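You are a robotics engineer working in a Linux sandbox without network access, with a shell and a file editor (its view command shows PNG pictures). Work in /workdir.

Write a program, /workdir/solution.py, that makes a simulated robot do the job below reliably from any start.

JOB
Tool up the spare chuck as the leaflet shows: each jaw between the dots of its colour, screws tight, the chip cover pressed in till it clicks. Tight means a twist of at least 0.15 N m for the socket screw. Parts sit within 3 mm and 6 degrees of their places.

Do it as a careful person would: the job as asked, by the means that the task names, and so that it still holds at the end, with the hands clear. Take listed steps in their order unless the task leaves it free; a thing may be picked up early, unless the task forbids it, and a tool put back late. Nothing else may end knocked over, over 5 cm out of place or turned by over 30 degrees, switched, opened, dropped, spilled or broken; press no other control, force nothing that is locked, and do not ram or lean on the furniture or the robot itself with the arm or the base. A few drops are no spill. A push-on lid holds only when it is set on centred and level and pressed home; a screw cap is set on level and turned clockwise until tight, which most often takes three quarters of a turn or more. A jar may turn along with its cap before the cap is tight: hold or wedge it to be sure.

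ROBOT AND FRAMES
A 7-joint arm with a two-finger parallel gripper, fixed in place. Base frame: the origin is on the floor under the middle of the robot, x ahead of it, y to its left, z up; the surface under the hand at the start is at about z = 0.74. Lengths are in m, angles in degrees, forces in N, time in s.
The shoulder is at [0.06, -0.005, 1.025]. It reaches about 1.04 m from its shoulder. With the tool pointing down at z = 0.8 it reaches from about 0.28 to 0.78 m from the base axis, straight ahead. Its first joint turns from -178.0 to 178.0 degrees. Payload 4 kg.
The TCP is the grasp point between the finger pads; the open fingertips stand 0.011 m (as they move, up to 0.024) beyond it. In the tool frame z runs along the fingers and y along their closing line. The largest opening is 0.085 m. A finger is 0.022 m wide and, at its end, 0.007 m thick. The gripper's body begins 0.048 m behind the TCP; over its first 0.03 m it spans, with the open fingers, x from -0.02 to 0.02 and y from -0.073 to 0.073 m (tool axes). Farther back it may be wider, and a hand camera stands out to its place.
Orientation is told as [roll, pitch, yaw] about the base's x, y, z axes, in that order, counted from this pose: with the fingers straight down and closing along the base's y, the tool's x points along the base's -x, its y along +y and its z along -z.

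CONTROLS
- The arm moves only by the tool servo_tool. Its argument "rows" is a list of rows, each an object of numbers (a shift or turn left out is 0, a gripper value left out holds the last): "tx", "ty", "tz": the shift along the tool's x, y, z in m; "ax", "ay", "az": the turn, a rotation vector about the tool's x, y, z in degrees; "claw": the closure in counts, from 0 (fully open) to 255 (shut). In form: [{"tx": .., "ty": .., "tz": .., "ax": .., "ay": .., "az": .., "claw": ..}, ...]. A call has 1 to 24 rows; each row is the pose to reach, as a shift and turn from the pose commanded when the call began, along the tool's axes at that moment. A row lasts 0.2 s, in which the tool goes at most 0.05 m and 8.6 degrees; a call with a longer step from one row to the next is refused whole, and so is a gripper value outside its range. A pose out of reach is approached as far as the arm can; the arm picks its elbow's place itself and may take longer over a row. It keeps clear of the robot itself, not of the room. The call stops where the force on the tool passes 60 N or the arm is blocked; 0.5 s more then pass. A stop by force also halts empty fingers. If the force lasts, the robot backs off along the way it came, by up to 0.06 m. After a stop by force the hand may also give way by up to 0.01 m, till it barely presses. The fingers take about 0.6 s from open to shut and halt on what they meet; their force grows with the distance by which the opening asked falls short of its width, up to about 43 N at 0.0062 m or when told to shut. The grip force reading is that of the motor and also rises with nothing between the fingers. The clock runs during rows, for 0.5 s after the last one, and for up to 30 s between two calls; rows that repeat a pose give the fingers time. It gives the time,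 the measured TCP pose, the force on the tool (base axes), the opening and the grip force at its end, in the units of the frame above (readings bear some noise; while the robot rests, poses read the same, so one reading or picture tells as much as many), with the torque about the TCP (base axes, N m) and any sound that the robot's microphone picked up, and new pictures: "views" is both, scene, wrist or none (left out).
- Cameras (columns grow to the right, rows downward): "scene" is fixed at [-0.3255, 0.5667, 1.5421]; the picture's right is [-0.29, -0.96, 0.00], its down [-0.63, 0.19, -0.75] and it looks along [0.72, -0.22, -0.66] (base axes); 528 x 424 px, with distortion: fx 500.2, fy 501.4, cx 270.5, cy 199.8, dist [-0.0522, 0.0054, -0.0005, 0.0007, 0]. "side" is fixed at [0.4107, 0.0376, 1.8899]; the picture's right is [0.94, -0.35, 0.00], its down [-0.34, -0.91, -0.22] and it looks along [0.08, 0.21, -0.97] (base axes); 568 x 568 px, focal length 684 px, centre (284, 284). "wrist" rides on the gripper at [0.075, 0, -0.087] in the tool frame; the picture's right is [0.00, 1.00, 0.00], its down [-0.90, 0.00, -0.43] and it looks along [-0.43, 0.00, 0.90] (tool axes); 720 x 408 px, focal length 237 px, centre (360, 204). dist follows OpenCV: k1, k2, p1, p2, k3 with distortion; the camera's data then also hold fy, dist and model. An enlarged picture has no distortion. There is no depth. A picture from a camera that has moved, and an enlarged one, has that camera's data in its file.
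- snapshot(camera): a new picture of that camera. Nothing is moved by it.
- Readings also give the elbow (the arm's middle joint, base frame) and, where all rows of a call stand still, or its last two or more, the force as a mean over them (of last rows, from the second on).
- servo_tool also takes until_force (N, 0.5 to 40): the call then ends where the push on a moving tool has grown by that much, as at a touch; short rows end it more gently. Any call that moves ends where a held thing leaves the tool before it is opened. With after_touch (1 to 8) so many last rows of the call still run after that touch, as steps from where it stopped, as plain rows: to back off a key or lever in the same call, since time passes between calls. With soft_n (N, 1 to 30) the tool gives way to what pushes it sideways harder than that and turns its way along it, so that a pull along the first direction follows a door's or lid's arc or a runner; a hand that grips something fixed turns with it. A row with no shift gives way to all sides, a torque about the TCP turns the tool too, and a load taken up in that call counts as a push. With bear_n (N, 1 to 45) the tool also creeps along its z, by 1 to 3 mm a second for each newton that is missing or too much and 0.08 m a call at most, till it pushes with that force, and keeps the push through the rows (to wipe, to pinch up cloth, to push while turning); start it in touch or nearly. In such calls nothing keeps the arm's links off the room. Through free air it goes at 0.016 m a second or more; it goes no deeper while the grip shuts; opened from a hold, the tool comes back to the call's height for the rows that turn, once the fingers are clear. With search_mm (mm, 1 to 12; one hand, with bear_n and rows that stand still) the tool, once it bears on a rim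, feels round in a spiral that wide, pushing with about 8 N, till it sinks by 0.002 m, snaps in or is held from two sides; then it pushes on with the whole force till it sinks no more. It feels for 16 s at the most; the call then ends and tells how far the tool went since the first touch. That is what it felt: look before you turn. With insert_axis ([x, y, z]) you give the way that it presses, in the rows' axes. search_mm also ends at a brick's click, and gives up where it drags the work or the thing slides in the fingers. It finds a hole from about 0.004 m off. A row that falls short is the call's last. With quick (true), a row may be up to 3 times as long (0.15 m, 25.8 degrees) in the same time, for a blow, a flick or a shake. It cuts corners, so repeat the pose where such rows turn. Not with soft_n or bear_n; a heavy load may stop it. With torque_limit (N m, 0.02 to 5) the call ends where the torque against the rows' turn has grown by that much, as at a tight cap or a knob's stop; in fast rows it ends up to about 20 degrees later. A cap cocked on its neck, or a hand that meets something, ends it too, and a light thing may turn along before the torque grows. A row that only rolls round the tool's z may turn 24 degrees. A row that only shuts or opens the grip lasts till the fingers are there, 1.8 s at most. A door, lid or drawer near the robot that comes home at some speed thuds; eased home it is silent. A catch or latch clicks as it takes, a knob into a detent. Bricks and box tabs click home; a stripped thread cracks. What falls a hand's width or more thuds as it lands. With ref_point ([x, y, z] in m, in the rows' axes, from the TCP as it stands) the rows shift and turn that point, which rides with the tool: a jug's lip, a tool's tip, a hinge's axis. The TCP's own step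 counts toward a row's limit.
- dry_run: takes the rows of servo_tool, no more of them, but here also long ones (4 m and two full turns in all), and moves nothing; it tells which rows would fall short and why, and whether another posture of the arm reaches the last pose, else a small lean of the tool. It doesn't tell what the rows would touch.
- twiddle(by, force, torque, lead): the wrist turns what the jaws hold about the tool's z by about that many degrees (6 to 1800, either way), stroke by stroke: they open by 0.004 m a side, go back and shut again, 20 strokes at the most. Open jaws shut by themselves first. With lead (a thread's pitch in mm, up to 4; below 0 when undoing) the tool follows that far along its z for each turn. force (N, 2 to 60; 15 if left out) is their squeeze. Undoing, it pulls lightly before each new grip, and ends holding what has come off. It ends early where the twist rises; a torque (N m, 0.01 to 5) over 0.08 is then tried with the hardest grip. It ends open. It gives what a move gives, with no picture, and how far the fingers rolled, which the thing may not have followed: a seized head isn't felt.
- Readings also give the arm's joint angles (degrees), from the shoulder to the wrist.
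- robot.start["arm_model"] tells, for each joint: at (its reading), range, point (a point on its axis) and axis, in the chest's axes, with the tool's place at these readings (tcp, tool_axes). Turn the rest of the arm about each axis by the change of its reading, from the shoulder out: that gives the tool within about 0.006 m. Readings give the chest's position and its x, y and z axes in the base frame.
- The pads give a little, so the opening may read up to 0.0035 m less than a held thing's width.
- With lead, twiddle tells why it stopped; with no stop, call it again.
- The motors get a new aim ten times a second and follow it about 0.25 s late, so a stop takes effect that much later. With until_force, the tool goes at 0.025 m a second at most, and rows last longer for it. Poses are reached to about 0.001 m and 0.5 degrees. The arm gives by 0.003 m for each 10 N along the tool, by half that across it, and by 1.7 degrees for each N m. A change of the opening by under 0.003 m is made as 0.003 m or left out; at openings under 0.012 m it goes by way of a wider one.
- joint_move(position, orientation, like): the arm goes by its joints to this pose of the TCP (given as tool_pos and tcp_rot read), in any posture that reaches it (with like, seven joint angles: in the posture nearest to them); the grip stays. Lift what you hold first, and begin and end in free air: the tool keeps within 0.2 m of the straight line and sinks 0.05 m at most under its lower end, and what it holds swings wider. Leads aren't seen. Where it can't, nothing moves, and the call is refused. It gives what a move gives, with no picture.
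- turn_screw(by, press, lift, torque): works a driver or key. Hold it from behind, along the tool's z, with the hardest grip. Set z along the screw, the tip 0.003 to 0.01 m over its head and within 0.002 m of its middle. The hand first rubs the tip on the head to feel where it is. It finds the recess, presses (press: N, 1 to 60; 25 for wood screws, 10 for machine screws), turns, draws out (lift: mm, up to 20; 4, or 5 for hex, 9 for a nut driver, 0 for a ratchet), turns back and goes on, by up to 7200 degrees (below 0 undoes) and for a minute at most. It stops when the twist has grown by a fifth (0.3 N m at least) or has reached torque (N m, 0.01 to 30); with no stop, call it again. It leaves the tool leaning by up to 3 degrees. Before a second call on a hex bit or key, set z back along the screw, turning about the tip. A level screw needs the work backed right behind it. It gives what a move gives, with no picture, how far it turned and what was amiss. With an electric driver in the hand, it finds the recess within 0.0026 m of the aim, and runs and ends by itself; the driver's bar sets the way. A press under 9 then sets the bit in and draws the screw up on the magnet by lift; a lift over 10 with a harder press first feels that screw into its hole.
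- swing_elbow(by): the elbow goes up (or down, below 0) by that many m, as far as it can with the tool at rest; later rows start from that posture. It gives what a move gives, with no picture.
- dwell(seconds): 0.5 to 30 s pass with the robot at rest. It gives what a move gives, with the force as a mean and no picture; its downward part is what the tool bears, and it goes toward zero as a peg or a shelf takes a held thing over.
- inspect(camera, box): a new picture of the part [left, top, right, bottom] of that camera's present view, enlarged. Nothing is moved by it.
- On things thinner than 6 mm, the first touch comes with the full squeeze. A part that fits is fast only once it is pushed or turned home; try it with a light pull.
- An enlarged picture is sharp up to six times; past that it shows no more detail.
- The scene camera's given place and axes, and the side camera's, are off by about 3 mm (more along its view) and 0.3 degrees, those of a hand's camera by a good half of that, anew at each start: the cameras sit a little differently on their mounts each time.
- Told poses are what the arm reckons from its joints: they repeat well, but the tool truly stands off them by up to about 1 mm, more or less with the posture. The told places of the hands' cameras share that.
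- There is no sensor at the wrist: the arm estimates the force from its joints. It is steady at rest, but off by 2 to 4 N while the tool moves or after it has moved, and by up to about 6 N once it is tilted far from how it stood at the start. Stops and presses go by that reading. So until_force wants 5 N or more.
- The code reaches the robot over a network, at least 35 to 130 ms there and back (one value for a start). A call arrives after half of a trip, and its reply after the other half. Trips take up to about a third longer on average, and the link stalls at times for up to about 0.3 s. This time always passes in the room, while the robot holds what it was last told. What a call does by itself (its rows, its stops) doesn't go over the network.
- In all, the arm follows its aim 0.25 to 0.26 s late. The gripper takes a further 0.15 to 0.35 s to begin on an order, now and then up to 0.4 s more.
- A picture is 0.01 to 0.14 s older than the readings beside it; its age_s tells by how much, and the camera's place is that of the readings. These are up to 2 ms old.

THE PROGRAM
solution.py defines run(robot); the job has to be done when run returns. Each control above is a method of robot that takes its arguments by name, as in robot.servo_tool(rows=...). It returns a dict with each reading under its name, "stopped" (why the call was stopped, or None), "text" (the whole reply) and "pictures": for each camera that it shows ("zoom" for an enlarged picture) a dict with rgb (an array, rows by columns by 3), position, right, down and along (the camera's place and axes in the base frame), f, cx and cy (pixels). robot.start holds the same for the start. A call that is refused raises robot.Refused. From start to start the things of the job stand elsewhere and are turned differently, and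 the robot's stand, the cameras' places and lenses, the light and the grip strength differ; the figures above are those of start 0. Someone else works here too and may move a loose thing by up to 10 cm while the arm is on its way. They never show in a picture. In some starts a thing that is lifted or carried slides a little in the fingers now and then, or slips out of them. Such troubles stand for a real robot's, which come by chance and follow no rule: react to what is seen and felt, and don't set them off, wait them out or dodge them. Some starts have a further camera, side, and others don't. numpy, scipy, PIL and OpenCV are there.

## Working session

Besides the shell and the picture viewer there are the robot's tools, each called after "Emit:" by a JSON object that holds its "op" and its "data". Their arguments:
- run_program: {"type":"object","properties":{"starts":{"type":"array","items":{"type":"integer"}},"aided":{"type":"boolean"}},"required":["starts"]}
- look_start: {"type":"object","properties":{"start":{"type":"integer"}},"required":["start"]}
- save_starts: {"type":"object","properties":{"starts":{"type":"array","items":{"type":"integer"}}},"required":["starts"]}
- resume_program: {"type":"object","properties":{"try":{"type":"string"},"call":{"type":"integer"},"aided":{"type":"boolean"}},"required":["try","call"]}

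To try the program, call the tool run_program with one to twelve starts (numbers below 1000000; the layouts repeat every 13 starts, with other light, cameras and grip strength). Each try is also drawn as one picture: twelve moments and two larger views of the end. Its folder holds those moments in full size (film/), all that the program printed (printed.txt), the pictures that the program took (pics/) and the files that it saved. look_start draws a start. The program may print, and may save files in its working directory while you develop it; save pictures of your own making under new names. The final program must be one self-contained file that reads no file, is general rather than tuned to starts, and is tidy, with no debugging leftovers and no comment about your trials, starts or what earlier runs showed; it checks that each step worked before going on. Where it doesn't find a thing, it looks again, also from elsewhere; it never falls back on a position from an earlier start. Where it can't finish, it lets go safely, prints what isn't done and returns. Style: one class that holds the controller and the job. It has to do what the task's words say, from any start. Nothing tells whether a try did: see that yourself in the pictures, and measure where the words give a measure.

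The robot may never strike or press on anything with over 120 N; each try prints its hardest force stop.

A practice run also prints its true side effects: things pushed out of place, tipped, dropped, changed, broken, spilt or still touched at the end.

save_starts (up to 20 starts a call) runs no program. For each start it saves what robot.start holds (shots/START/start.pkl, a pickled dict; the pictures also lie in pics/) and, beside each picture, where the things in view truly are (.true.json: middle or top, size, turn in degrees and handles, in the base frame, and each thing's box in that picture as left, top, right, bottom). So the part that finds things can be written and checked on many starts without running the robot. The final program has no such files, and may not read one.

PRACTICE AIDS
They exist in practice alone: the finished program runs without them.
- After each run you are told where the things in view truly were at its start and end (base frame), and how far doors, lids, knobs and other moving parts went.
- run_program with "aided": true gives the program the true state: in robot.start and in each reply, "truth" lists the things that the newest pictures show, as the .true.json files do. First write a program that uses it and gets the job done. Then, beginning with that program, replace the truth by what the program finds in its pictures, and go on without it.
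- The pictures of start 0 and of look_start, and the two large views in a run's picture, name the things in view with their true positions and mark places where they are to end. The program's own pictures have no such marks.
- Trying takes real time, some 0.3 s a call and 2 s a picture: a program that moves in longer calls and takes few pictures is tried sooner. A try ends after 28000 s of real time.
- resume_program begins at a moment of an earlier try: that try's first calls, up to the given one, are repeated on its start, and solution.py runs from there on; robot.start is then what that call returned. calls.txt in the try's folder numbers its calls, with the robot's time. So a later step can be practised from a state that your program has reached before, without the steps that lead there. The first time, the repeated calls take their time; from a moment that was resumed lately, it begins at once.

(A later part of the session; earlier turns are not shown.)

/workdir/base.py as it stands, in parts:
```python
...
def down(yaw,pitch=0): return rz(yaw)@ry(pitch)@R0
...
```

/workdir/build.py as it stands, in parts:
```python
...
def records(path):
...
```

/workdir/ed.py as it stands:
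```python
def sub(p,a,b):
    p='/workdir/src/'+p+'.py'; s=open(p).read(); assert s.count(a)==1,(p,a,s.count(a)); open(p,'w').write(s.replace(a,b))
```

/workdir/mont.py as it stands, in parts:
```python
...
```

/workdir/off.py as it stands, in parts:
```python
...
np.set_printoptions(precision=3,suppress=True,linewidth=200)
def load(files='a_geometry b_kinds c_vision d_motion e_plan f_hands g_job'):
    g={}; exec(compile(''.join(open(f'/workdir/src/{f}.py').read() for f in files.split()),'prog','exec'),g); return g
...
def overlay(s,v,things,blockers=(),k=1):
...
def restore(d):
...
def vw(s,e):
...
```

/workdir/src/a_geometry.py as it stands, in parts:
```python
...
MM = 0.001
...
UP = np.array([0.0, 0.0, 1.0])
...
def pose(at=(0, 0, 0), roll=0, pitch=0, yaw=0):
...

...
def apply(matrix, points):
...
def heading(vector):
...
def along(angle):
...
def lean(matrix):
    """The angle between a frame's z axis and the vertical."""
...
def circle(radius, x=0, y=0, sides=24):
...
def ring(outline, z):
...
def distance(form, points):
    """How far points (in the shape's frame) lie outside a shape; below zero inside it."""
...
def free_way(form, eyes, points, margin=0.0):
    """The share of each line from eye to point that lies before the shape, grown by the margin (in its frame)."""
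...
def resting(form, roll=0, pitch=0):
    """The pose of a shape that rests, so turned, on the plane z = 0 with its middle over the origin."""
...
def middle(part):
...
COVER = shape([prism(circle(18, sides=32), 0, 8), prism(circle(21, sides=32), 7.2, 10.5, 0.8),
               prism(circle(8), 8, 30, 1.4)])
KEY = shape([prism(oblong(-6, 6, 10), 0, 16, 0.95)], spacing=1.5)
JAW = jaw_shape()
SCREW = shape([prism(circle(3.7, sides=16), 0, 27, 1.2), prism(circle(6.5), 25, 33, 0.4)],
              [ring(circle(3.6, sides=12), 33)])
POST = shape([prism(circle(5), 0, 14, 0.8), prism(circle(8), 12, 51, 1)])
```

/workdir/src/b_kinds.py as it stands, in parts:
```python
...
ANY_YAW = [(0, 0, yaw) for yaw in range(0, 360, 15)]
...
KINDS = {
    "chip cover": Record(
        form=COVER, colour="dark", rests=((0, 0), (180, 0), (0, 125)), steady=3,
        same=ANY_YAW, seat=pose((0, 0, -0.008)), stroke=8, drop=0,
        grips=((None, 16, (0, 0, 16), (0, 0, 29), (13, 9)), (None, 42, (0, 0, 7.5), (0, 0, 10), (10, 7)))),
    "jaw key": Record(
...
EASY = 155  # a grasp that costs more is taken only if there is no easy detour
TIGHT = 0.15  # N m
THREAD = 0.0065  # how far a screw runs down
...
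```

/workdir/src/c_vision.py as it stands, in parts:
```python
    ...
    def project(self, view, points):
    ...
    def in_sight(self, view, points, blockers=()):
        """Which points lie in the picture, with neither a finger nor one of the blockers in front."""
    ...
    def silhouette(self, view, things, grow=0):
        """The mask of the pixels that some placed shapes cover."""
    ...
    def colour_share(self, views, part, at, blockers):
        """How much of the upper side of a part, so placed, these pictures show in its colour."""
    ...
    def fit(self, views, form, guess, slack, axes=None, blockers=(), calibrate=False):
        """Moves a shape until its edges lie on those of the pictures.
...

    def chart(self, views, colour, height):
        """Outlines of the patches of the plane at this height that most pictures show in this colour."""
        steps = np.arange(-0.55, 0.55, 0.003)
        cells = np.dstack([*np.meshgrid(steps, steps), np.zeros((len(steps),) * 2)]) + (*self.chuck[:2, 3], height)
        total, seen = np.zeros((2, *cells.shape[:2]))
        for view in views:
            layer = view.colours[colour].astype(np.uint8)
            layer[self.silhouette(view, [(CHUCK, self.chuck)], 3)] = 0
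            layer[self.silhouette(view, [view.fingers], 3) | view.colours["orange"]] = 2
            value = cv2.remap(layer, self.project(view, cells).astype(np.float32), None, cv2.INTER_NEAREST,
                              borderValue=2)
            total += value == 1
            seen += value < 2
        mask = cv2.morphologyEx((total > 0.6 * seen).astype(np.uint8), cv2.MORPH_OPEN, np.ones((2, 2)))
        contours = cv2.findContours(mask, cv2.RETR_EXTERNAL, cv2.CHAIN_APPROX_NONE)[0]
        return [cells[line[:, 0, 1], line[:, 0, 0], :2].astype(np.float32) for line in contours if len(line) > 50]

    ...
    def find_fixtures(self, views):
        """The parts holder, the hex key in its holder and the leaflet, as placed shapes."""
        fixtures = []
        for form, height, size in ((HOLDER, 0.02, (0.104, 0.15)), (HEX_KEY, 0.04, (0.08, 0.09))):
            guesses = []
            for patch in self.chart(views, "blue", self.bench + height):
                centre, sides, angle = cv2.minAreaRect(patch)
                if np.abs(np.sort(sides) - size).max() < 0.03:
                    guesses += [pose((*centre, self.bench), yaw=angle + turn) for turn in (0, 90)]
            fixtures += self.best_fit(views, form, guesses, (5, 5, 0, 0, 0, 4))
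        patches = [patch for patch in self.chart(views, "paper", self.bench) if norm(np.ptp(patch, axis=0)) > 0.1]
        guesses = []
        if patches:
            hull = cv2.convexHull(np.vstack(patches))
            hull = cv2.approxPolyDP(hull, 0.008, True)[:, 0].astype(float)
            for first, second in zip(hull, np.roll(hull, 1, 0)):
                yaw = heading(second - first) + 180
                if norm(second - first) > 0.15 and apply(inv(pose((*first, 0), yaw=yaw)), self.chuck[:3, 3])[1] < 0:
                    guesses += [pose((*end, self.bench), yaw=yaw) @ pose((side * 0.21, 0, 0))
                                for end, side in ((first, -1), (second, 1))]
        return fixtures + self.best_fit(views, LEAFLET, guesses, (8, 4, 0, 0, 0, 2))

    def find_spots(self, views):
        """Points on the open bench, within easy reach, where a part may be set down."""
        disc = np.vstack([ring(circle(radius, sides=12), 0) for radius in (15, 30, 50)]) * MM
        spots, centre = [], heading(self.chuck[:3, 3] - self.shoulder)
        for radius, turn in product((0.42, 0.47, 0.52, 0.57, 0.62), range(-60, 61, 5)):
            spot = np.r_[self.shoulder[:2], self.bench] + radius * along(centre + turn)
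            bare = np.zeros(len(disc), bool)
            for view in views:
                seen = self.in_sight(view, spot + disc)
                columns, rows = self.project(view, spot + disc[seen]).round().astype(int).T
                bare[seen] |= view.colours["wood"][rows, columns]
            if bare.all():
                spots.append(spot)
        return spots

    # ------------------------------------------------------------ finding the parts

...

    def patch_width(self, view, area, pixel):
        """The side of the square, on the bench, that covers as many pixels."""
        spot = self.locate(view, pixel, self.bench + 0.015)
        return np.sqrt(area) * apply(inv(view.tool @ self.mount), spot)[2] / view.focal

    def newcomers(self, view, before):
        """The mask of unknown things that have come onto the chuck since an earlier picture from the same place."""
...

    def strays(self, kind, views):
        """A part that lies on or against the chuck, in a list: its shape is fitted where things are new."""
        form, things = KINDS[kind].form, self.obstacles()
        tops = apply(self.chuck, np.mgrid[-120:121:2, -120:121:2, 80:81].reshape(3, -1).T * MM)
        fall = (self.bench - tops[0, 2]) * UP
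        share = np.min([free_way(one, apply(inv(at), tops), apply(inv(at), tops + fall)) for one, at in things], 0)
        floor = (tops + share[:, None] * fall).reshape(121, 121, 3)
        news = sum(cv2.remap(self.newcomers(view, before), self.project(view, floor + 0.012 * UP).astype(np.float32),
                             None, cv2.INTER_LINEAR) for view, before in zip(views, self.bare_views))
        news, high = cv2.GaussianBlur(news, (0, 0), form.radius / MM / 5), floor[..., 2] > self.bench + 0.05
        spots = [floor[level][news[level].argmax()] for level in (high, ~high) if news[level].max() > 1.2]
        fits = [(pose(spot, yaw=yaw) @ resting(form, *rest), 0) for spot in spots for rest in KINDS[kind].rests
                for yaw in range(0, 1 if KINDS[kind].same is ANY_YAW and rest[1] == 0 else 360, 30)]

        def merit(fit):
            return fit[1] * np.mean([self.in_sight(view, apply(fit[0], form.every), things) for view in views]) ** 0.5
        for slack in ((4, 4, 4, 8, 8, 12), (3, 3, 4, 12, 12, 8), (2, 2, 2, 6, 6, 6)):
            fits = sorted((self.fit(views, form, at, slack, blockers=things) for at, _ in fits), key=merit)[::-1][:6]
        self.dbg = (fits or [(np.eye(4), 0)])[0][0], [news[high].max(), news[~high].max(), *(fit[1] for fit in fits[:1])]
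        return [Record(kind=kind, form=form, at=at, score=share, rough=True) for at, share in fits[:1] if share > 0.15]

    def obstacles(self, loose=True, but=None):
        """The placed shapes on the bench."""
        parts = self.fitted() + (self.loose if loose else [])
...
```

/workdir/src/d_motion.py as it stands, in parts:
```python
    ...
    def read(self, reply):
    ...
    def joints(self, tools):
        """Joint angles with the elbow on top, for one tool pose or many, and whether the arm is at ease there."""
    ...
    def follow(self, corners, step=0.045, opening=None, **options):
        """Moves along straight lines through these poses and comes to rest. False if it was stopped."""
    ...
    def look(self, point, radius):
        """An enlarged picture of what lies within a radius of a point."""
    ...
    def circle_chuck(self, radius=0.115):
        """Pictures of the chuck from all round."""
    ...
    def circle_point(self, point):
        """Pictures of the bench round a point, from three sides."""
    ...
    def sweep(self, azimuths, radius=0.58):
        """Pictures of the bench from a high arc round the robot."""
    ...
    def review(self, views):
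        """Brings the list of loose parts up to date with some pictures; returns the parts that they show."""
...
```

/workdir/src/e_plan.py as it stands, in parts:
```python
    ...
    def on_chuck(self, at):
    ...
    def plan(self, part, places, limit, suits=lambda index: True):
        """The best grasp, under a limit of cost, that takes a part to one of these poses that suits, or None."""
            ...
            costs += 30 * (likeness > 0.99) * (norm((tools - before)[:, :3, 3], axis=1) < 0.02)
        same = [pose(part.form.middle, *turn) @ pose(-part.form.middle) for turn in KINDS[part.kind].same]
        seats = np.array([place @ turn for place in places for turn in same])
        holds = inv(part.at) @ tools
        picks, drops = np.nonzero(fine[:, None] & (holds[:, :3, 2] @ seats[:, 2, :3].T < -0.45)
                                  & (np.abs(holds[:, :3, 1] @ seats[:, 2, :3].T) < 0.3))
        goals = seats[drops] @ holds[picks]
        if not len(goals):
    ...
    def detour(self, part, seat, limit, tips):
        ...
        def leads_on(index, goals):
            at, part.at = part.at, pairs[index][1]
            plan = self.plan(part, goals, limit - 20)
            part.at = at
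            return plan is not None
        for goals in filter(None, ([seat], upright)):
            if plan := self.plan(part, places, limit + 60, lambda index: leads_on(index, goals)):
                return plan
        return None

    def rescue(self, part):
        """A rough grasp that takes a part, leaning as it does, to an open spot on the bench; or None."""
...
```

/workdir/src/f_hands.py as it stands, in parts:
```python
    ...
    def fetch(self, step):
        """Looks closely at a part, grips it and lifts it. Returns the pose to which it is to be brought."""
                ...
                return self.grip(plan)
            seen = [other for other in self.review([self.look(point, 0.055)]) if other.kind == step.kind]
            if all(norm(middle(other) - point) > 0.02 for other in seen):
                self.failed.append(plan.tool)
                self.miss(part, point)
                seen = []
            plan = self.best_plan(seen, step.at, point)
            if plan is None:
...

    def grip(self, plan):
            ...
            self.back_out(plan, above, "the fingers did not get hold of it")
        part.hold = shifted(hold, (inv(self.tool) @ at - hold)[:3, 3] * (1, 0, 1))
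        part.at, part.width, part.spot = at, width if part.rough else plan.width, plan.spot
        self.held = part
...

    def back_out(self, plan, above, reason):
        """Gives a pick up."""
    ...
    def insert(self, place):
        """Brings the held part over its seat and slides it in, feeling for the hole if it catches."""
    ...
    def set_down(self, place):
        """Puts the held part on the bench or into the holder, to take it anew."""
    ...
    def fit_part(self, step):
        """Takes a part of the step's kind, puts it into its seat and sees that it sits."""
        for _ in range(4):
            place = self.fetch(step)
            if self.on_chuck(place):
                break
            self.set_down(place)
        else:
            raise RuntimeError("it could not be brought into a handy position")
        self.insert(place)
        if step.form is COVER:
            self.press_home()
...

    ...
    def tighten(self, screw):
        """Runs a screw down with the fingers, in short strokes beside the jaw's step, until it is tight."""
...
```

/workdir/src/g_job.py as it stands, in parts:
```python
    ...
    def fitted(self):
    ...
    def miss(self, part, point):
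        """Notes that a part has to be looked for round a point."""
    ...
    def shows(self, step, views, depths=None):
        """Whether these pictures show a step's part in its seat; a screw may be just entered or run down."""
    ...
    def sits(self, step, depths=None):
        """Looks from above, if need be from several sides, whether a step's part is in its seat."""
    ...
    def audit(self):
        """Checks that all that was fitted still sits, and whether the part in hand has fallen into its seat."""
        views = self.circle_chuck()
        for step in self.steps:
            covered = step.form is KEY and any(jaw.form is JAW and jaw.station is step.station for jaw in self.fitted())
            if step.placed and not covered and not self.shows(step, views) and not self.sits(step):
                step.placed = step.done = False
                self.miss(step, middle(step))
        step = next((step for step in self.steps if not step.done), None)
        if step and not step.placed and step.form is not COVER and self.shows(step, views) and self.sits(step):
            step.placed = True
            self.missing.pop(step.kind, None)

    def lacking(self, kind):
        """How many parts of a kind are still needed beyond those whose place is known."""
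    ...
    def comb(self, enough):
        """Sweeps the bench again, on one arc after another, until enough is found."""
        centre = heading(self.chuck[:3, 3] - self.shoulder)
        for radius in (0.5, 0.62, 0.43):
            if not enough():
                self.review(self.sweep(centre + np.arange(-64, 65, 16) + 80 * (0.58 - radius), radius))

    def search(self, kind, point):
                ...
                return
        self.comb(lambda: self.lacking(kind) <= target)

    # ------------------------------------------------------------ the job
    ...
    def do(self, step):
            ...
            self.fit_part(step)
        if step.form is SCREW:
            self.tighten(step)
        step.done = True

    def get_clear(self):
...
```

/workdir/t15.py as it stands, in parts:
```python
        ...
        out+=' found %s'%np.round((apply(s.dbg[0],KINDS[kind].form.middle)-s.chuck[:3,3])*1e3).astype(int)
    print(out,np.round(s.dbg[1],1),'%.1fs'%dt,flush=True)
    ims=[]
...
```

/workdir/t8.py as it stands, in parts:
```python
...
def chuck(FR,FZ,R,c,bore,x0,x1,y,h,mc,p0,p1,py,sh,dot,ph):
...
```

View /workdir/pics/x.jpg

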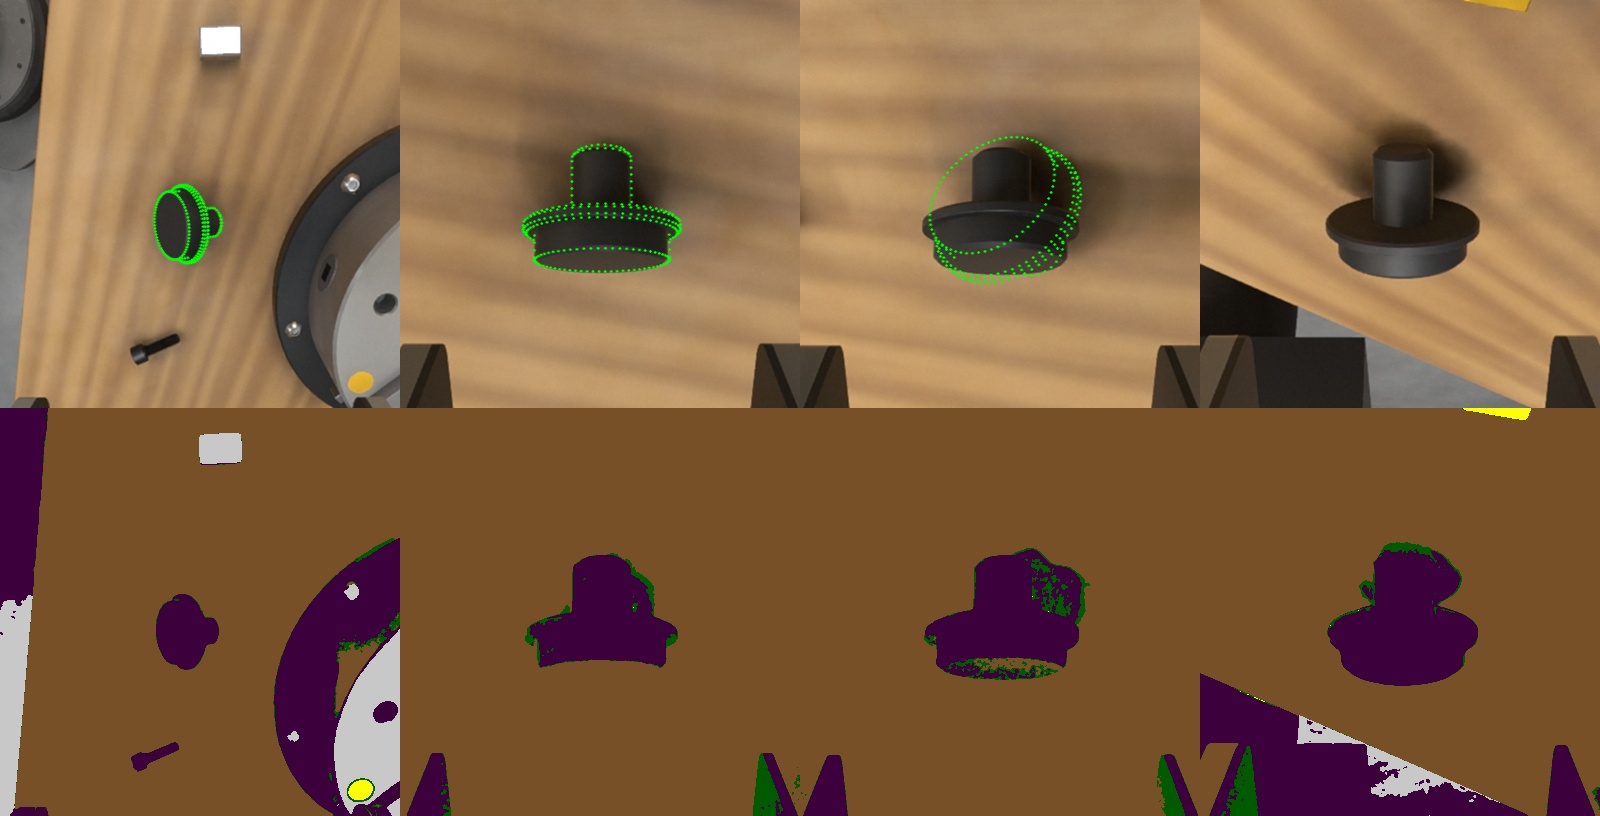

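```bash
cd /workdir && cat > /tmp/e.py <<'EOF'
from ed import sub
sub('e_plan', '''        same = [pose(part.form.middle, *turn) @ pose(-part.form.middle) for turn in KINDS[part.kind].same]
''', '''        same = [pose(part.form.middle, *turn) @ pose(-part.form.middle)
                for turn in KINDS[part.kind].same[:1 if part.rough else None]]
''')
sub('e_plan', '''        picks, drops = np.nonzero(fine[:, None] & (holds[:, :3, 2] @ seats[:, 2, :3].T < -0.45)
                                  & (np.abs(holds[:, :3, 1] @ seats[:, 2, :3].T) < 0.3))
''', '''        pairs = np.argwhere(fine[:, None] & (holds[:, :3, 2] @ seats[:, 2, :3].T < -0.45)
                            & (np.abs(holds[:, :3, 1] @ seats[:, 2, :3].T) < 0.3))
        picks, drops = pairs[np.random.default_rng(0).permutation(len(pairs))[:MOST_PAIRS]].T
''')
sub('b_kinds', '''TIGHT = 0.15''', '''MOST_PAIRS = 150_000  # so many pairs of a grasp and a place are weighed at the most
TIGHT = 0.15''')
sub('f_hands', '''            seen = [other for other in self.review([self.look(point, 0.055)]) if other.kind == step.kind]
            if all(norm(middle(other) - point) > 0.02 for other in seen):
                self.failed.append(plan.tool)
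                self.miss(part, point)
                seen = []
''', '''            view = self.look(point, 0.055)
            seen = [other for other in self.review([view]) if other.kind == step.kind]
            if all(norm(middle(other) - point) > 0.02 for other in seen):
                seen = [part] if self.track(view, part, 0.22, 0.6) else []
            if not seen:
                self.failed.append(plan.tool)
                self.miss(part, point)
''')
sub('f_hands', '''        at = part.at
        if not part.rough:
            view, blockers = self.look(middle(part), part.form.radius + 0.012), self.obstacles(but=part)
            at, share = self.fit([view], part.form, at, (1, 1, 0, 0, 0, 2), blockers=blockers)
            if share < 0.15 or self.colour_share([view], part, at, blockers) < 0.3:
                self.back_out(plan, above, "it is no longer where it was")
        self.follow([at @ inv(hold)], 0.005, until_force=12)
        if self.tool[2, 3] - (at @ inv(hold))[2, 3] > 0.003:
''', '''        if not part.rough and not self.track(self.look(middle(part), part.form.radius + 0.012), part, 0.15, 0.3):
            self.back_out(plan, above, "it is no longer where it was")
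        self.follow([part.at @ inv(hold)], 0.005, until_force=12)
        if self.tool[2, 3] - (part.at @ inv(hold))[2, 3] > 0.003:
''')
sub('f_hands', '''(inv(self.tool) @ at - hold)[:3, 3] * (1, 0, 1))
        part.at, part.width, part.spot = at, width if''', '''(inv(self.tool) @ part.at - hold)[:3, 3] * (1, 0, 1))
        part.width, part.spot = width if''')
sub('c_vision', '''    def patch_width(self''', '''    def track(self, view, part, least_edges, least_colour):
        """Corrects a known part's pose from a picture; false if too little of its edges or colour is there."""
        blockers = self.obstacles(but=part)
        part.at, share = self.fit([view], part.form, part.at, (1, 1, 0, 0, 0, 2), blockers=blockers)
        return share > least_edges and self.colour_share([view], part, part.at, blockers) > least_colour

    def patch_width(self''')
sub('f_hands', '''        """Takes a part of the step's kind, puts it into its seat and sees that it sits."""
        for _ in range(4):
            place = self.fetch(step)
            if self.on_chuck(place):
                break
            self.set_down(place)
        else:
            raise RuntimeError("it could not be brought into a handy position")
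        self.insert(place)
''', '''        """Takes a part of the step's kind, puts it into its seat and sees that it sits; or lays it down handier."""
        place = self.fetch(step)
        if not self.on_chuck(place):
            step.failures += 0.3
            fallen = self.on_chuck(self.held.at)
            self.set_down(place)
            if fallen:
                self.audit()
            return
        self.insert(place)
''')
sub('g_job', '''        if step.form is SCREW:
            self.tighten(step)
        step.done = True
''', '''        if step.placed and step.form is SCREW:
            self.tighten(step)
        step.done = step.placed
''')
sub('g_job', '''        """Checks that all that was fitted still sits, and whether the part in hand has fallen into its seat."""
        views = self.circle_chuck()
        for step in self.steps:
            covered = step.form is KEY and any(jaw.form is JAW and jaw.station is step.station for jaw in self.fitted())
            if step.placed and not covered and not self.shows(step, views) and not self.sits(step):
                step.placed = step.done = False
                self.miss(step, middle(step))
        step = next((step for step in self.steps if not step.done), None)
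        if step and not step.placed and step.form is not COVER and self.shows(step, views) and self.sits(step):
            step.placed = True
            self.missing.pop(step.kind, None)
''', '''        """Checks whether the part last in hand has fallen into its seat, and that all that was fitted still sits."""
        views = self.circle_chuck()
        step = next((step for step in self.steps if not step.done), None)
        if step and not step.placed:
            if step.form is not COVER and self.shows(step, views) and self.sits(step):
                step.placed = True
                self.missing.pop(step.kind, None)
            elif any(self.on_chuck(part.at) for part in self.strays(step.kind, views)):
                self.missing[step.kind] = middle(step)
                return  # it may hide others, so they are checked when it has been taken off
        for step in self.fitted():
            covered = step.form is KEY and any(jaw.form is JAW and jaw.station is step.station for jaw in self.fitted())
            if not covered and not self.shows(step, views) and not self.sits(step):
                step.placed = step.done = False
                self.miss(step, middle(step))
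''')
EOF
PYTHONPATH=/workdir python3 /tmp/e.py; cat > t20.py <<'EOF'
# false strays: audits in normal runs
from off import *
import glob
for d in sorted(glob.glob('runs/'+sys.argv[1])):
    V=list(records(d+'/views.pkl')); byn={e['n']:e for e in V}; k=0
    while k<len(V):
        if 'audit' in V[k]['who'] and 'circle_chuck' in V[k]['who'] and k+6<=len(V):
            E=V[k:k+6]; k+=6; st=dict(E[-1]['state']); bare=st.pop('bare',None)
            if bare is None: bare=[e['n'] for e in V if 'survey' in e['who'] and 'circle_chuck' in e['who']][:6]
            s=restore(st); s.bare_views=[vw(s,byn[n]) for n in bare]; views=[vw(s,e) for e in E]; out=[]
            for kind in ('jaw key','screw','stop post'):
                L=s.strays(kind,views); out.append('%s %s%s'%(kind[-4:],np.round(s.dbg[1],2),' FOUND %s'%np.round((middle(L[0])-s.chuck[:3,3])*1e3) if L else ''))
            print(d[-3:],E[0]['n'],len(s.fitted()),'|'.join(out),flush=True)
        else: k+=1
EOF
timeout 570 python3 t20.py '028*'
```

```text
400 573 13  key [2.07 0.23 0.25] FOUND [ 57. -14.  10.]|crew [1.64 0.17 0.23] FOUND [-13.  54.  18.]|post [0.96 0.14]
401 631 13  key [2.54 0.27 0.18] FOUND [-2. 49. 10.]|crew [1.93 0.2  0.16] FOUND [-7. 62.  6.]|post [1.08 0.16]
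402 107 3  key [0.32 0.3 ]|crew [0.21 0.23]|post [0.1  0.15]
402 522 13  key [2.23 0.32 0.2 ] FOUND [-13.  56.   9.]|crew [1.75 0.25 0.19] FOUND [ 5. 53.  8.]|post [1.   0.17]
403 652 9  key [0.48 0.32]|crew [0.34 0.21]|post [0.18 0.11]
403 759 9  key [0.51 0.28]|crew [0.34 0.23]|post [0.16 0.14]
403 798 9  key [0.68 0.29]|crew [0.46 0.24]|post [0.23 0.14]
403 824 9  key [0.57 0.29]|crew [0.38 0.24]|post [0.19 0.14]
403 850 9  key [0.48 0.28]|crew [0.32 0.23]|post [0.17 0.13]
403 876 9  key [0.5  0.29]|crew [0.32 0.23]|post [0.16 0.14]
403 902 9  key [0.62 0.28]|crew [0.42 0.23]|post [0.21 0.14]
403 928 9  key [0.42 0.29]|crew [0.29 0.23]|post [0.15 0.14]
404 576 13  key [3.93 0.48 0.14]|crew [3.04 0.34 0.12]|post [1.73 0.24 0.13]
405 457 13  key [2.83 0.28 0.15]|crew [2.21 0.2  0.15] FOUND [-8. 51. 15.]|post [1.27 0.17 0.23] FOUND [-13.  55.  20.]
406 570 13  key [2.89 0.1  0.16] FOUND [-5. 52.  8.]|crew [2.24 0.08 0.17] FOUND [-16.  51.   8.]|post [1.27 0.09 0.16] FOUND [-5. 48. 22.]
407 501 13  key [2.79 0.35 0.13]|crew [2.17 0.25 0.14]|post [1.23 0.18 0.26] FOUND [30. 46. 17.]
408 772 13  key [2.82 0.31 0.13]|crew [2.17 0.23 0.17] FOUND [-8. 50. 13.]|post [1.24 0.18 0.3 ] FOUND [-13.  56.  14.]
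409 522 13  key [2.82 0.4  0.16] FOUND [32. 43.  7.]|crew [2.2  0.28 0.15] FOUND [38. 47.  9.]|post [1.25 0.21 0.18] FOUND [46. 36.  7.]
410 787 13  key [2.34 0.29 0.22] FOUND [ 56. -16.   9.]|crew [1.79 0.2  0.15] FOUND [-9. 49. 16.]|post [1.02 0.16]
411 68 1  key [0.15 3.63 0.55] FOUND [ 95.  90. -59.]|crew [0.1  3.1  0.23] FOUND [ 97.  93. -62.]|post [0.05 2.   0.24] FOUND [ 90.  86. -50.]
411 135 3  key [0.41 3.61 0.52] FOUND [ 94.  90. -58.]|crew [0.28 3.06 0.21] FOUND [ 95.  94. -61.]|post [0.14 1.95 0.19] FOUND [ 91.  92. -62.]
411 164 3  key [0.4  3.61 0.54] FOUND [ 94.  90. -58.]|crew [0.27 3.07 0.28] FOUND [ 96.  87. -55.]|post [0.14 1.97 0.23] FOUND [ 91.  93. -61.]
411 194 3  key [0.4  3.63 0.54] FOUND [ 94.  90. -58.]|crew [0.27 3.11 0.25] FOUND [ 95.  95. -58.]|post [0.13 2.02 0.27] FOUND [ 90.  86. -50.]
411 228 3  key [0.42 3.6  0.55] FOUND [ 94.  90. -58.]|crew [0.29 3.06 0.23] FOUND [ 94.  94. -59.]|post [0.14 1.96 0.19] FOUND [ 91.  91. -61.]
411 258 3  key [0.42 3.64 0.5 ] FOUND [ 95.  90. -58.]|crew [0.29 3.11 0.23] FOUND [ 93.  80. -66.]|post [0.14 2.02 0.21] FOUND [ 90.  85. -48.]
411 290 3  key [0.47 3.6  0.5 ] FOUND [ 94.  90. -58.]|crew [0.33 3.07 0.23] FOUND [ 93.  91. -52.]|post [0.17 1.99 0.24] FOUND [ 93.  87. -49.]
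411 319 3  key [0.44 3.63 0.55] FOUND [ 94.  90. -58.]|crew [0.3  3.12 0.22] FOUND [ 95.  93. -60.]|post [0.15 2.03 0.2 ] FOUND [ 91.  87. -47.]
411 352 3  key [0.41 3.62 0.55] FOUND [ 94.  89. -57.]|crew [0.28 3.09 0.23] FOUND [102.  85. -64.]|post [0.14 2.   0.21] FOUND [ 90.  85. -49.]
```

```bash
cd /workdir && cat > t21.py <<'EOF'
from off import *
d='runs/028_start408'
V=list(records(d+'/views.pkl')); byn={e['n']:e for e in V}
E=[e for e in V if e['n']>=772][:6]; st=dict(E[-1]['state']); st.pop('bare',None)
bare=[e['n'] for e in V if 'survey' in e['who'] and 'circle_chuck' in e['who']][:6]
s=restore(st); s.bare_views=[vw(s,byn[n]) for n in bare]; views=[vw(s,e) for e in E]
L=s.strays('stop post',views); print(s.colour_share(views,L[0],L[0].at,s.obstacles()))
ims=[]
for v,b in zip(views,s.bare_views):
    im=overlay(s,v,[(POST,s.dbg[0])]); m=s.newcomers(v,b); im2=im.copy(); im2[m>0]=im2[m>0]*.8+np.array([0,0,50]); ims.append(im2[:,150:-150])
cv2.imwrite('pics/x.jpg',np.vstack([np.hstack(ims[:3]),np.hstack(ims[3:])]))
EOF
python3 t21.py
```

```text
0.7
```

View /workdir/pics/x.jpg

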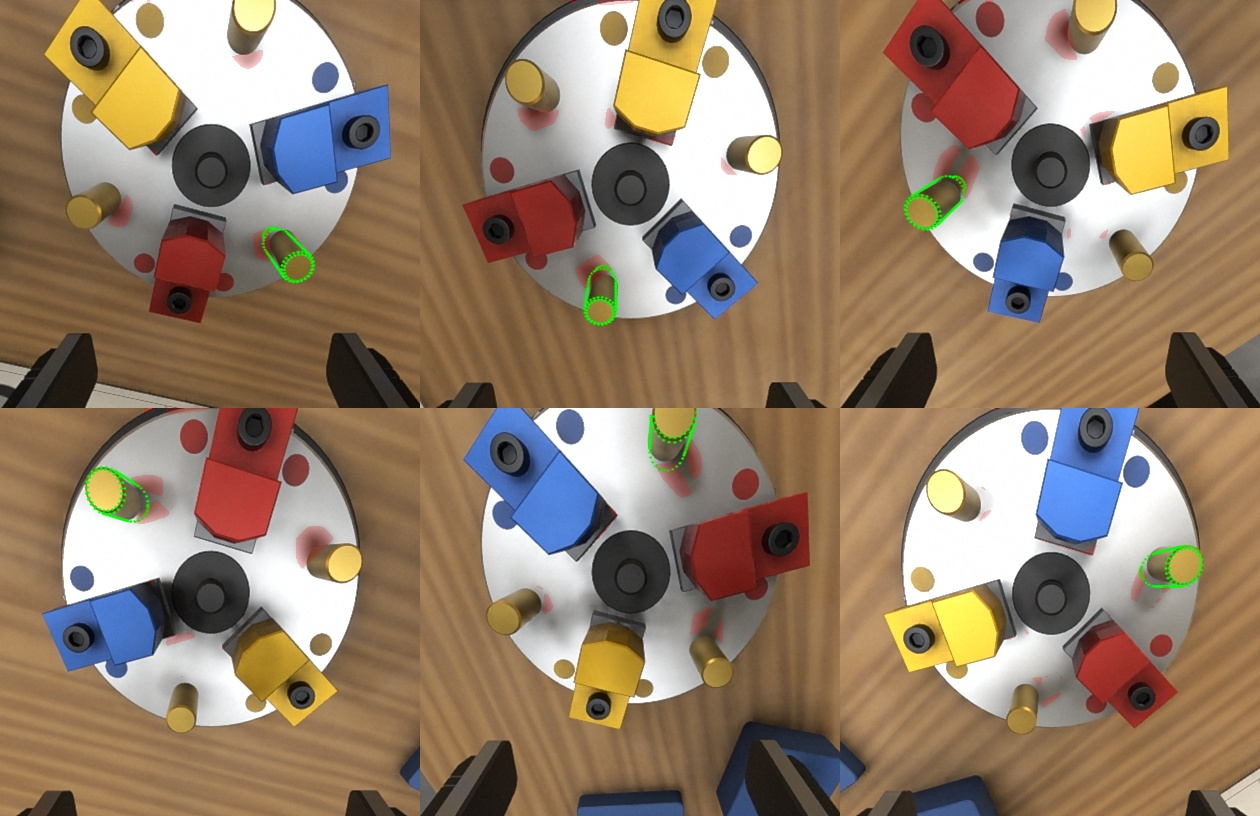

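```bash
cd /workdir && cat > /tmp/e.py <<'EOF'
from ed import sub
import re
s=open('src/c_vision.py').read()
a=s.index('    def strays(self'); b=s.index('    def obstacles(self')
s=s[:a]+'''    def fit_anyhow(self, kind, views, spots):
        """A part that lies at one of these points, leaning in any way, in a list that is empty if none fits."""
        form, things = KINDS[kind].form, self.obstacles()
        fits = [(pose(spot, yaw=yaw) @ resting(form, *rest), 0) for spot in spots for rest in KINDS[kind].rests
                for yaw in range(0, 1 if KINDS[kind].same is ANY_YAW and rest[1] == 0 else 360, 30)]

        def merit(fit):
            return fit[1] * np.mean([self.in_sight(view, apply(fit[0], form.every), things) for view in views]) ** 0.5
        for slack in ((4, 4, 4, 8, 8, 12), (3, 3, 4, 12, 12, 8), (2, 2, 2, 6, 6, 6)):
            fits = sorted((self.fit(views, form, at, slack, blockers=things) for at, _ in fits), key=merit)[::-1][:6]
        parts = [Record(kind=kind, form=form, at=at, score=share, rough=True) for at, share in fits]
        return [part for part in parts if part.score > 0.15 and self.colour_share(views, part, part.at, things) > 0.5
                and all(distance(other, apply(inv(at), [middle(part)]))[0] > 0 for other, at in things)][:1]

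    def strays(self, kind, views):
        """A part that lies on or against the chuck, in a list: its shape is fitted where things are new."""
        tops = apply(self.chuck, np.mgrid[-120:121:2, -120:121:2, 80:81].reshape(3, -1).T * MM)
        fall = (self.bench - tops[0, 2]) * UP
        share = np.min([free_way(form, apply(inv(at), tops), apply(inv(at), tops + fall))
                        for form, at in self.obstacles()], axis=0)
        floor = (tops + share[:, None] * fall).reshape(121, 121, 3)
        news = sum(cv2.remap(self.newcomers(view, before), self.project(view, floor + 0.012 * UP).astype(np.float32),
                             None, cv2.INTER_LINEAR) for view, before in zip(views, self.bare_views))
        news, high = cv2.GaussianBlur(news, (0, 0), KINDS[kind].form.radius / MM / 5), floor[..., 2] > self.bench + 0.05
        return self.fit_anyhow(kind, views, [floor[level][news[level].argmax()] for level in (high, ~high)
                                             if news[level].max() > 1.2])

    def suspects(self, kind, views):
        """Points on the bench that show a kind's colour where no known thing is; the likeliest in size come first."""
        size = KINDS[kind].form.radius
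        patches = self.chart(views, KINDS[kind].colour, self.bench + 0.01, self.obstacles()[1:])
        circles = [cv2.minEnclosingCircle(patch) for patch in patches]
        return [np.r_[centre, self.bench] for centre, radius in sorted(circles, key=lambda one: abs(one[1] - size))
                if 0.3 * size < radius < 1.6 * size and 0.3 < norm(centre - self.shoulder[:2]) < 0.8]

'''+s[b:]
open('src/c_vision.py','w').write(s)
sub('c_vision','''    def chart(self, views, colour, height):''','''    def chart(self, views, colour, height, blockers=()):''')
sub('c_vision','''self.silhouette(view, [view.fingers], 3) | view''','''self.silhouette(view, [view.fingers, *blockers], 3) | view''')
sub('c_vision','''.astype(np.float32) for line in contours if len(line) > 50]''','''.astype(np.float32) for line in contours]''')
sub('c_vision','''        patches = [patch for patch in self.chart(views, "paper", self.bench) if norm(np.ptp(patch, axis=0)) > 0.1]''','''        patches = [patch for patch in self.chart(views, "paper", self.bench) if norm(np.ptp(patch, axis=0)) > 0.1]''')
sub('g_job','''        """Sweeps the bench again, on one arc after another, until enough is found."""
        centre = heading(self.chuck[:3, 3] - self.shoulder)
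        for radius in (0.5, 0.62, 0.43):
            if not enough():
                self.review(self.sweep(centre + np.arange(-64, 65, 16) + 80 * (0.58 - radius), radius))
''','''        """Sweeps the bench again, on one arc after another, until enough is found. Returns the pictures."""
        centre, pictures = heading(self.chuck[:3, 3] - self.shoulder), []
        for radius in (0.5, 0.62, 0.43):
            if not enough():
                views = self.sweep(centre + np.arange(-64, 65, 16) + 80 * (0.58 - radius), radius)
                self.review(views)
                pictures += views
        return pictures
''')
sub('g_job','''        self.comb(lambda: self.lacking(kind) <= target)
''','''        for spot in self.suspects(kind, self.comb(lambda: self.lacking(kind) <= target))[:4]:
            if self.lacking(kind) > target:
                self.review(views := self.circle_point(spot))
            if self.lacking(kind) > target:
                self.loose += self.fit_anyhow(kind, views, [spot])
''')
EOF
PYTHONPATH=/workdir python3 /tmp/e.py; sed -i "s/s.dbg\[0\]/(L[0].at if L else np.eye(4))/g; s/np.round(s.dbg\[1\],1)/[(round(p.score,2),round(s.colour_share(views,p,p.at,s.obstacles(but=p)),2)) for p in L]/" t15.py
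cat > t22.py <<'EOF'
from off import *
d='runs/033_start705'
V=list(records(d+'/views.pkl'))
E=[e for e in V if 485<=e['n']<=533]; st=dict(E[-1]['state']); st.pop('bare',None)
s=restore(st); views=[vw(s,e) for e in E]; print(len(views),[ (t['name'],t['centre'],t.get('tilt')) for e in E[-8:] for t in e['truth'] if 'top jaw' in t['name'] and t['centre'][2]<.8][:1])
for kind in KINDS: t0=time.time(); print(kind,np.round(s.suspects(kind,views),3).tolist(),time.time()-t0)
sp=s.suspects('blue jaw',views)
E=[e for e in V if 460<=e['n']<=484]; views=[vw(s,e) for e in E]
L=s.fit_anyhow('blue jaw',views[-3:],sp[:1]); print([(middle(p),lean(p.at),p.score) for p in L])
if L:
    s.loose+=L; s.tool=views[-1].tool;s.reply=dict(s.reply); s.reply['joint angles']=s.joints(s.tool)[0][0]; pl=s.rescue(L[0]); print(pl and (pl.cost,pl.width,lean(pl.tool)))
cv2.imwrite('pics/x.jpg',np.hstack([overlay(s,v,[(p.form,p.at) for p in L])[:,100:-100] for v in views[-3:]]))
EOF
python3 t22.py
```

```text
23 [('top jaw', [0.656, 0.343, 0.772], 59)]
chip cover [[0.18, 0.32, 0.74], [-0.03, 0.533, 0.74], [0.678, -0.178, 0.74], [0.255, 0.244, 0.74], [-0.04, 0.404, 0.74], [0.024, 0.472, 0.74], [0.32, 0.17, 0.74], [-0.045, 0.377, 0.74], [0.222, 0.278, 0.74]] 0.329164981842041
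jaw key [[0.176, 0.295, 0.74], [0.095, 0.385, 0.74], [-0.046, 0.356, 0.74], [-0.009, 0.394, 0.74], [0.078, 0.365, 0.74]] 0.22736167907714844
red jaw [] 0.2147986888885498
blue jaw [[0.668, 0.349, 0.74]] 0.2139906883239746
yellow jaw [] 0.21068477630615234
screw [[0.678, -0.178, 0.74], [0.255, 0.244, 0.74], [-0.04, 0.404, 0.74], [0.32, 0.17, 0.74], [0.18, 0.32, 0.74], [-0.045, 0.377, 0.74], [0.222, 0.278, 0.74], [-0.03, 0.533, 0.74]] 0.20788264274597168
stop post [] 0.21364331245422363
[(array([0.661, 0.34 , 0.763]), np.float64(85.15926354755541), np.float64(0.2975206611570248))]
(np.float64(140.55117562381977), np.float64(0.030630598422873412), np.float64(13.999999999999948))
```

View /workdir/pics/x.jpg

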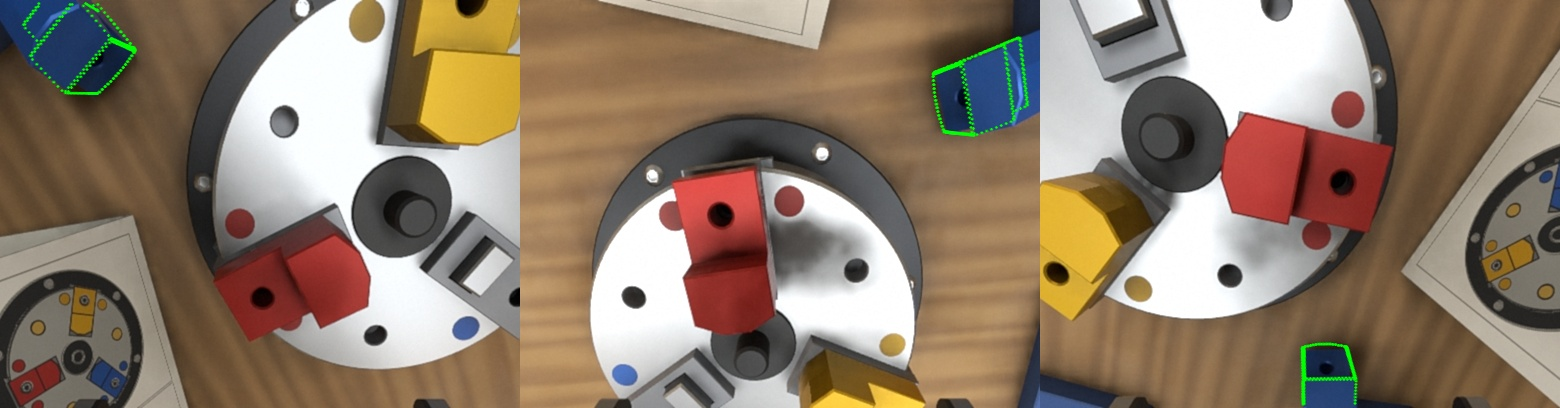

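```bash
cd /workdir && cat > /tmp/e.py <<'EOF'
from ed import sub
s=open('src/c_vision.py').read()
a=s.index('    def find_spots(self'); b=s.index('    # ------------------------------------------------------------ finding the parts')
s=s[:a]+'''    def bare_share(self, views, spot, radii):
        """How much of these circles (mm) round a point some picture shows as bare bench."""
        points = spot + np.vstack([ring(circle(radius, sides=12), 0) for radius in radii]) * MM
        bare = np.zeros(len(points), bool)
        for view in views:
            seen = self.in_sight(view, points)
            columns, rows = self.project(view, points[seen]).round().astype(int).T
            bare[seen] |= view.colours["wood"][rows, columns]
        return bare.mean()

    def find_spots(self, views):
        """Points on the open bench, within easy reach, where a part may be set down."""
        spots = [np.r_[self.shoulder[:2], self.bench] + radius * along(heading(self.chuck[:3, 3] - self.shoulder) + turn)
                 for radius, turn in product((0.42, 0.47, 0.52, 0.57, 0.62), range(-60, 61, 5))]
        return [spot for spot in spots if self.bare_share(views, spot, (15, 30, 50)) == 1]

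'''+s[b:]
open('src/c_vision.py','w').write(s)
sub('c_vision','''        return [np.r_[centre, self.bench] for centre, radius in sorted(circles, key=lambda one: abs(one[1] - size))
                if 0.3 * size < radius < 1.6 * size and 0.3 < norm(centre - self.shoulder[:2]) < 0.8]
''','''        spots = [np.r_[centre, self.bench] for centre, radius in sorted(circles, key=lambda one: abs(one[1] - size))
                 if 0.3 * size < radius < 1.6 * size and 0.3 < norm(centre - self.shoulder[:2]) < 0.85]
        return [spot for spot in spots if self.bare_share(views, spot, (size / MM + 5, size / MM + 15)) > 0.35]
''')
EOF
PYTHONPATH=/workdir python3 /tmp/e.py; python3 t22.py; (timeout 560 python3 t15.py '032*' > o1.txt 2>&1 &) ; timeout 550 python3 t15.py '033*' > o2.txt 2>&1; cat o1.txt o2.txt | cut -c1-230
```

```text
23 [('top jaw', [0.656, 0.343, 0.772], 59)]
chip cover [[0.18, 0.32, 0.74], [-0.03, 0.533, 0.74], [0.678, -0.178, 0.74], [0.255, 0.244, 0.74], [0.024, 0.472, 0.74], [0.32, 0.17, 0.74], [0.222, 0.278, 0.74]] 0.25991153717041016
jaw key [] 0.2393660545349121
red jaw [] 0.2079002857208252
blue jaw [[0.668, 0.349, 0.74]] 0.20804858207702637
yellow jaw [] 0.20146584510803223
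screw [[0.678, -0.178, 0.74], [0.255, 0.244, 0.74], [0.18, 0.32, 0.74], [0.222, 0.278, 0.74], [-0.03, 0.533, 0.74]] 0.2515113353729248
stop post [] 0.25704312324523926
[(array([0.661, 0.34 , 0.763]), np.float64(85.15926354755541), np.float64(0.2975206611570248))]
(np.float64(140.55117562381977), np.float64(0.030630598422873412), np.float64(13.999999999999948))
500 87 jaw key truth [([-50, 6, 8], 0)] l0 c60 w15 t0 found [-50   6   8] [(np.float64(0.67), np.float64(1.0))] 3.2s
500 192 jaw key truth [([49, 36, 6], 90)] l89 c61 w21 t0 found [49 36  7] [(np.float64(0.64), np.float64(1.0))] 1.7s
500 488 screw truth [([-13, 68, 16], 0)] l0 c88 w13 t0 found [-12  68  17] [(np.float64(0.64), np.float64(0.99))] 6.3s
500 621 screw truth [([-112, 11, -65], 82)] l80 c100 w28 t0 found [-111   10  -62] [(np.float64(0.6), np.float64(0.93))] 3.4s
501 97 jaw key truth [([-9, 74, 8], 0)] l1 c53 w14 t0 found [-9 74  7] [(np.float64(0.68), np.float64(1.0))] 1.9s
502 81 jaw key truth [([3, 110, -62], 0), ([32, 30, 8], 0)] l0 c55 w13 t0 found [32 30  8] [(np.float64(0.65), np.float64(0.99))] 2.3s
502 177 jaw key truth [([47, -29, 6], 90)] l89 c71 w24 t0 found [ 46 -28   8] [(np.float64(0.59), np.float64(1.0))] 2.3s
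502 282 red jaw truth [([-25, 70, 28], 0)] l0 c102 w30 t0 found [-25  70  29] [(np.float64(0.62), np.float64(0.99))] 3.9s
502 454 screw truth [([77, 74, -65], 83)] l83 c106 w33 t0 found [ 76  73 -63] [(np.float64(0.73), np.float64(0.96))] 2.3s
503 86 jaw key truth [([30, 69, 8], 0)] l73 c66 w18 t0 found [31 69  8] [(np.float64(0.32), np.float64(0.84))] 2.7s
505 152 jaw key truth [([-114, -21, -62], 0), ([-29, -57, 8], 0)] l1 c58 w13 t0 found [-28 -57   9] [(np.float64(0.49), np.float64(1.0))] 3.0s
505 257 jaw key truth [([-2, 63, 8], 180)] l9 c56 w13 t0 found [-1 62  8] [(np.float64(0.49), np.float64(0.94))] 1.7s
700 78 chip cover truth [([0, -46, 25], 0)] l0 c82 w16 t0 found [  0 -46  25] [(np.float64(0.59), np.float64(0.99))] 2.8s
700 221 jaw key truth [([-41, -22, 6], 90)] l89 c58 w16 t0 found [-42 -22   6] [(np.float64(0.55), np.float64(1.0))] 1.3s
700 378 yellow jaw truth [([7, -33, 64], 0), ([14, -51, 28], 0)] [] 59.9s
700 427 jaw key truth [([11, -39, 11], 0)] [] 12.1s
700 507 chip cover truth [([0, 0, 7], 0)] [] 12.1s
700 738 jaw key truth [([-38, 10, 11], 0), ([6, -40, 17], 16)] [] 14.9s
701 62 chip cover truth [([-41, 6, 25], 0)] l0 c82 w16 t0 found [-40   6  26] [(np.float64(0.53), np.float64(1.0))] 3.2s
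702 59 chip cover truth [([-68, 32, 25], 0)] l0 c83 w16 t0 found [-67  31  25] [(np.float64(0.62), np.float64(1.0))] 3.2s
703 60 chip cover truth [([-72, 13, 15], 0)] l1 c82 w16 t0 found [-71  13  16] [(np.float64(0.63), np.float64(0.99))] 3.2s
704 58 chip cover truth [([-57, 19, 25], 0)] l0 c83 w16 t0 found [-56  19  26] [(np.float64(0.62), np.float64(1.0))] 3.7s
705 309 jaw key truth [([-10, 33, 6], 90)] l87 c124 w16 t31 found [-10  32   7] [(np.float64(0.56), np.float64(1.0))] 9.0s
706 63 chip cover truth [([-52, -9, 15], 0)] l0 c84 w16 t0 found [-52  -9  15] [(np.float64(0.49), np.float64(0.94))] 3.5s
707 205 jaw key truth [([53, 1, 6], 90)] l89 c60 w20 t0 found [53  0  6] [(np.float64(0.59), np.float64(1.0))] 1.6s
```

```bash
cd /workdir && cat >> t22.py <<'EOF'
views=[vw(s,e) for e in V if 485<=e['n']<=533]; s.loose=[p for p in s.loose if not p.rough]
for kind in ('chip cover','blue jaw','screw'):
    z=KINDS[kind].form.radius/MM; print(kind,[round(s.bare_share(views,p,(z+5,z+15)),2) for p in s.suspects(kind,views)])
EOF
python3 t22.py | tail -3
```

```text
chip cover [np.float64(0.5), np.float64(0.5), np.float64(0.5), np.float64(0.5), np.float64(0.5), np.float64(0.38), np.float64(0.5)]
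blue jaw [np.float64(0.75)]
screw [np.float64(0.5), np.float64(0.5), np.float64(0.5), np.float64(0.5), np.float64(0.5)]
```

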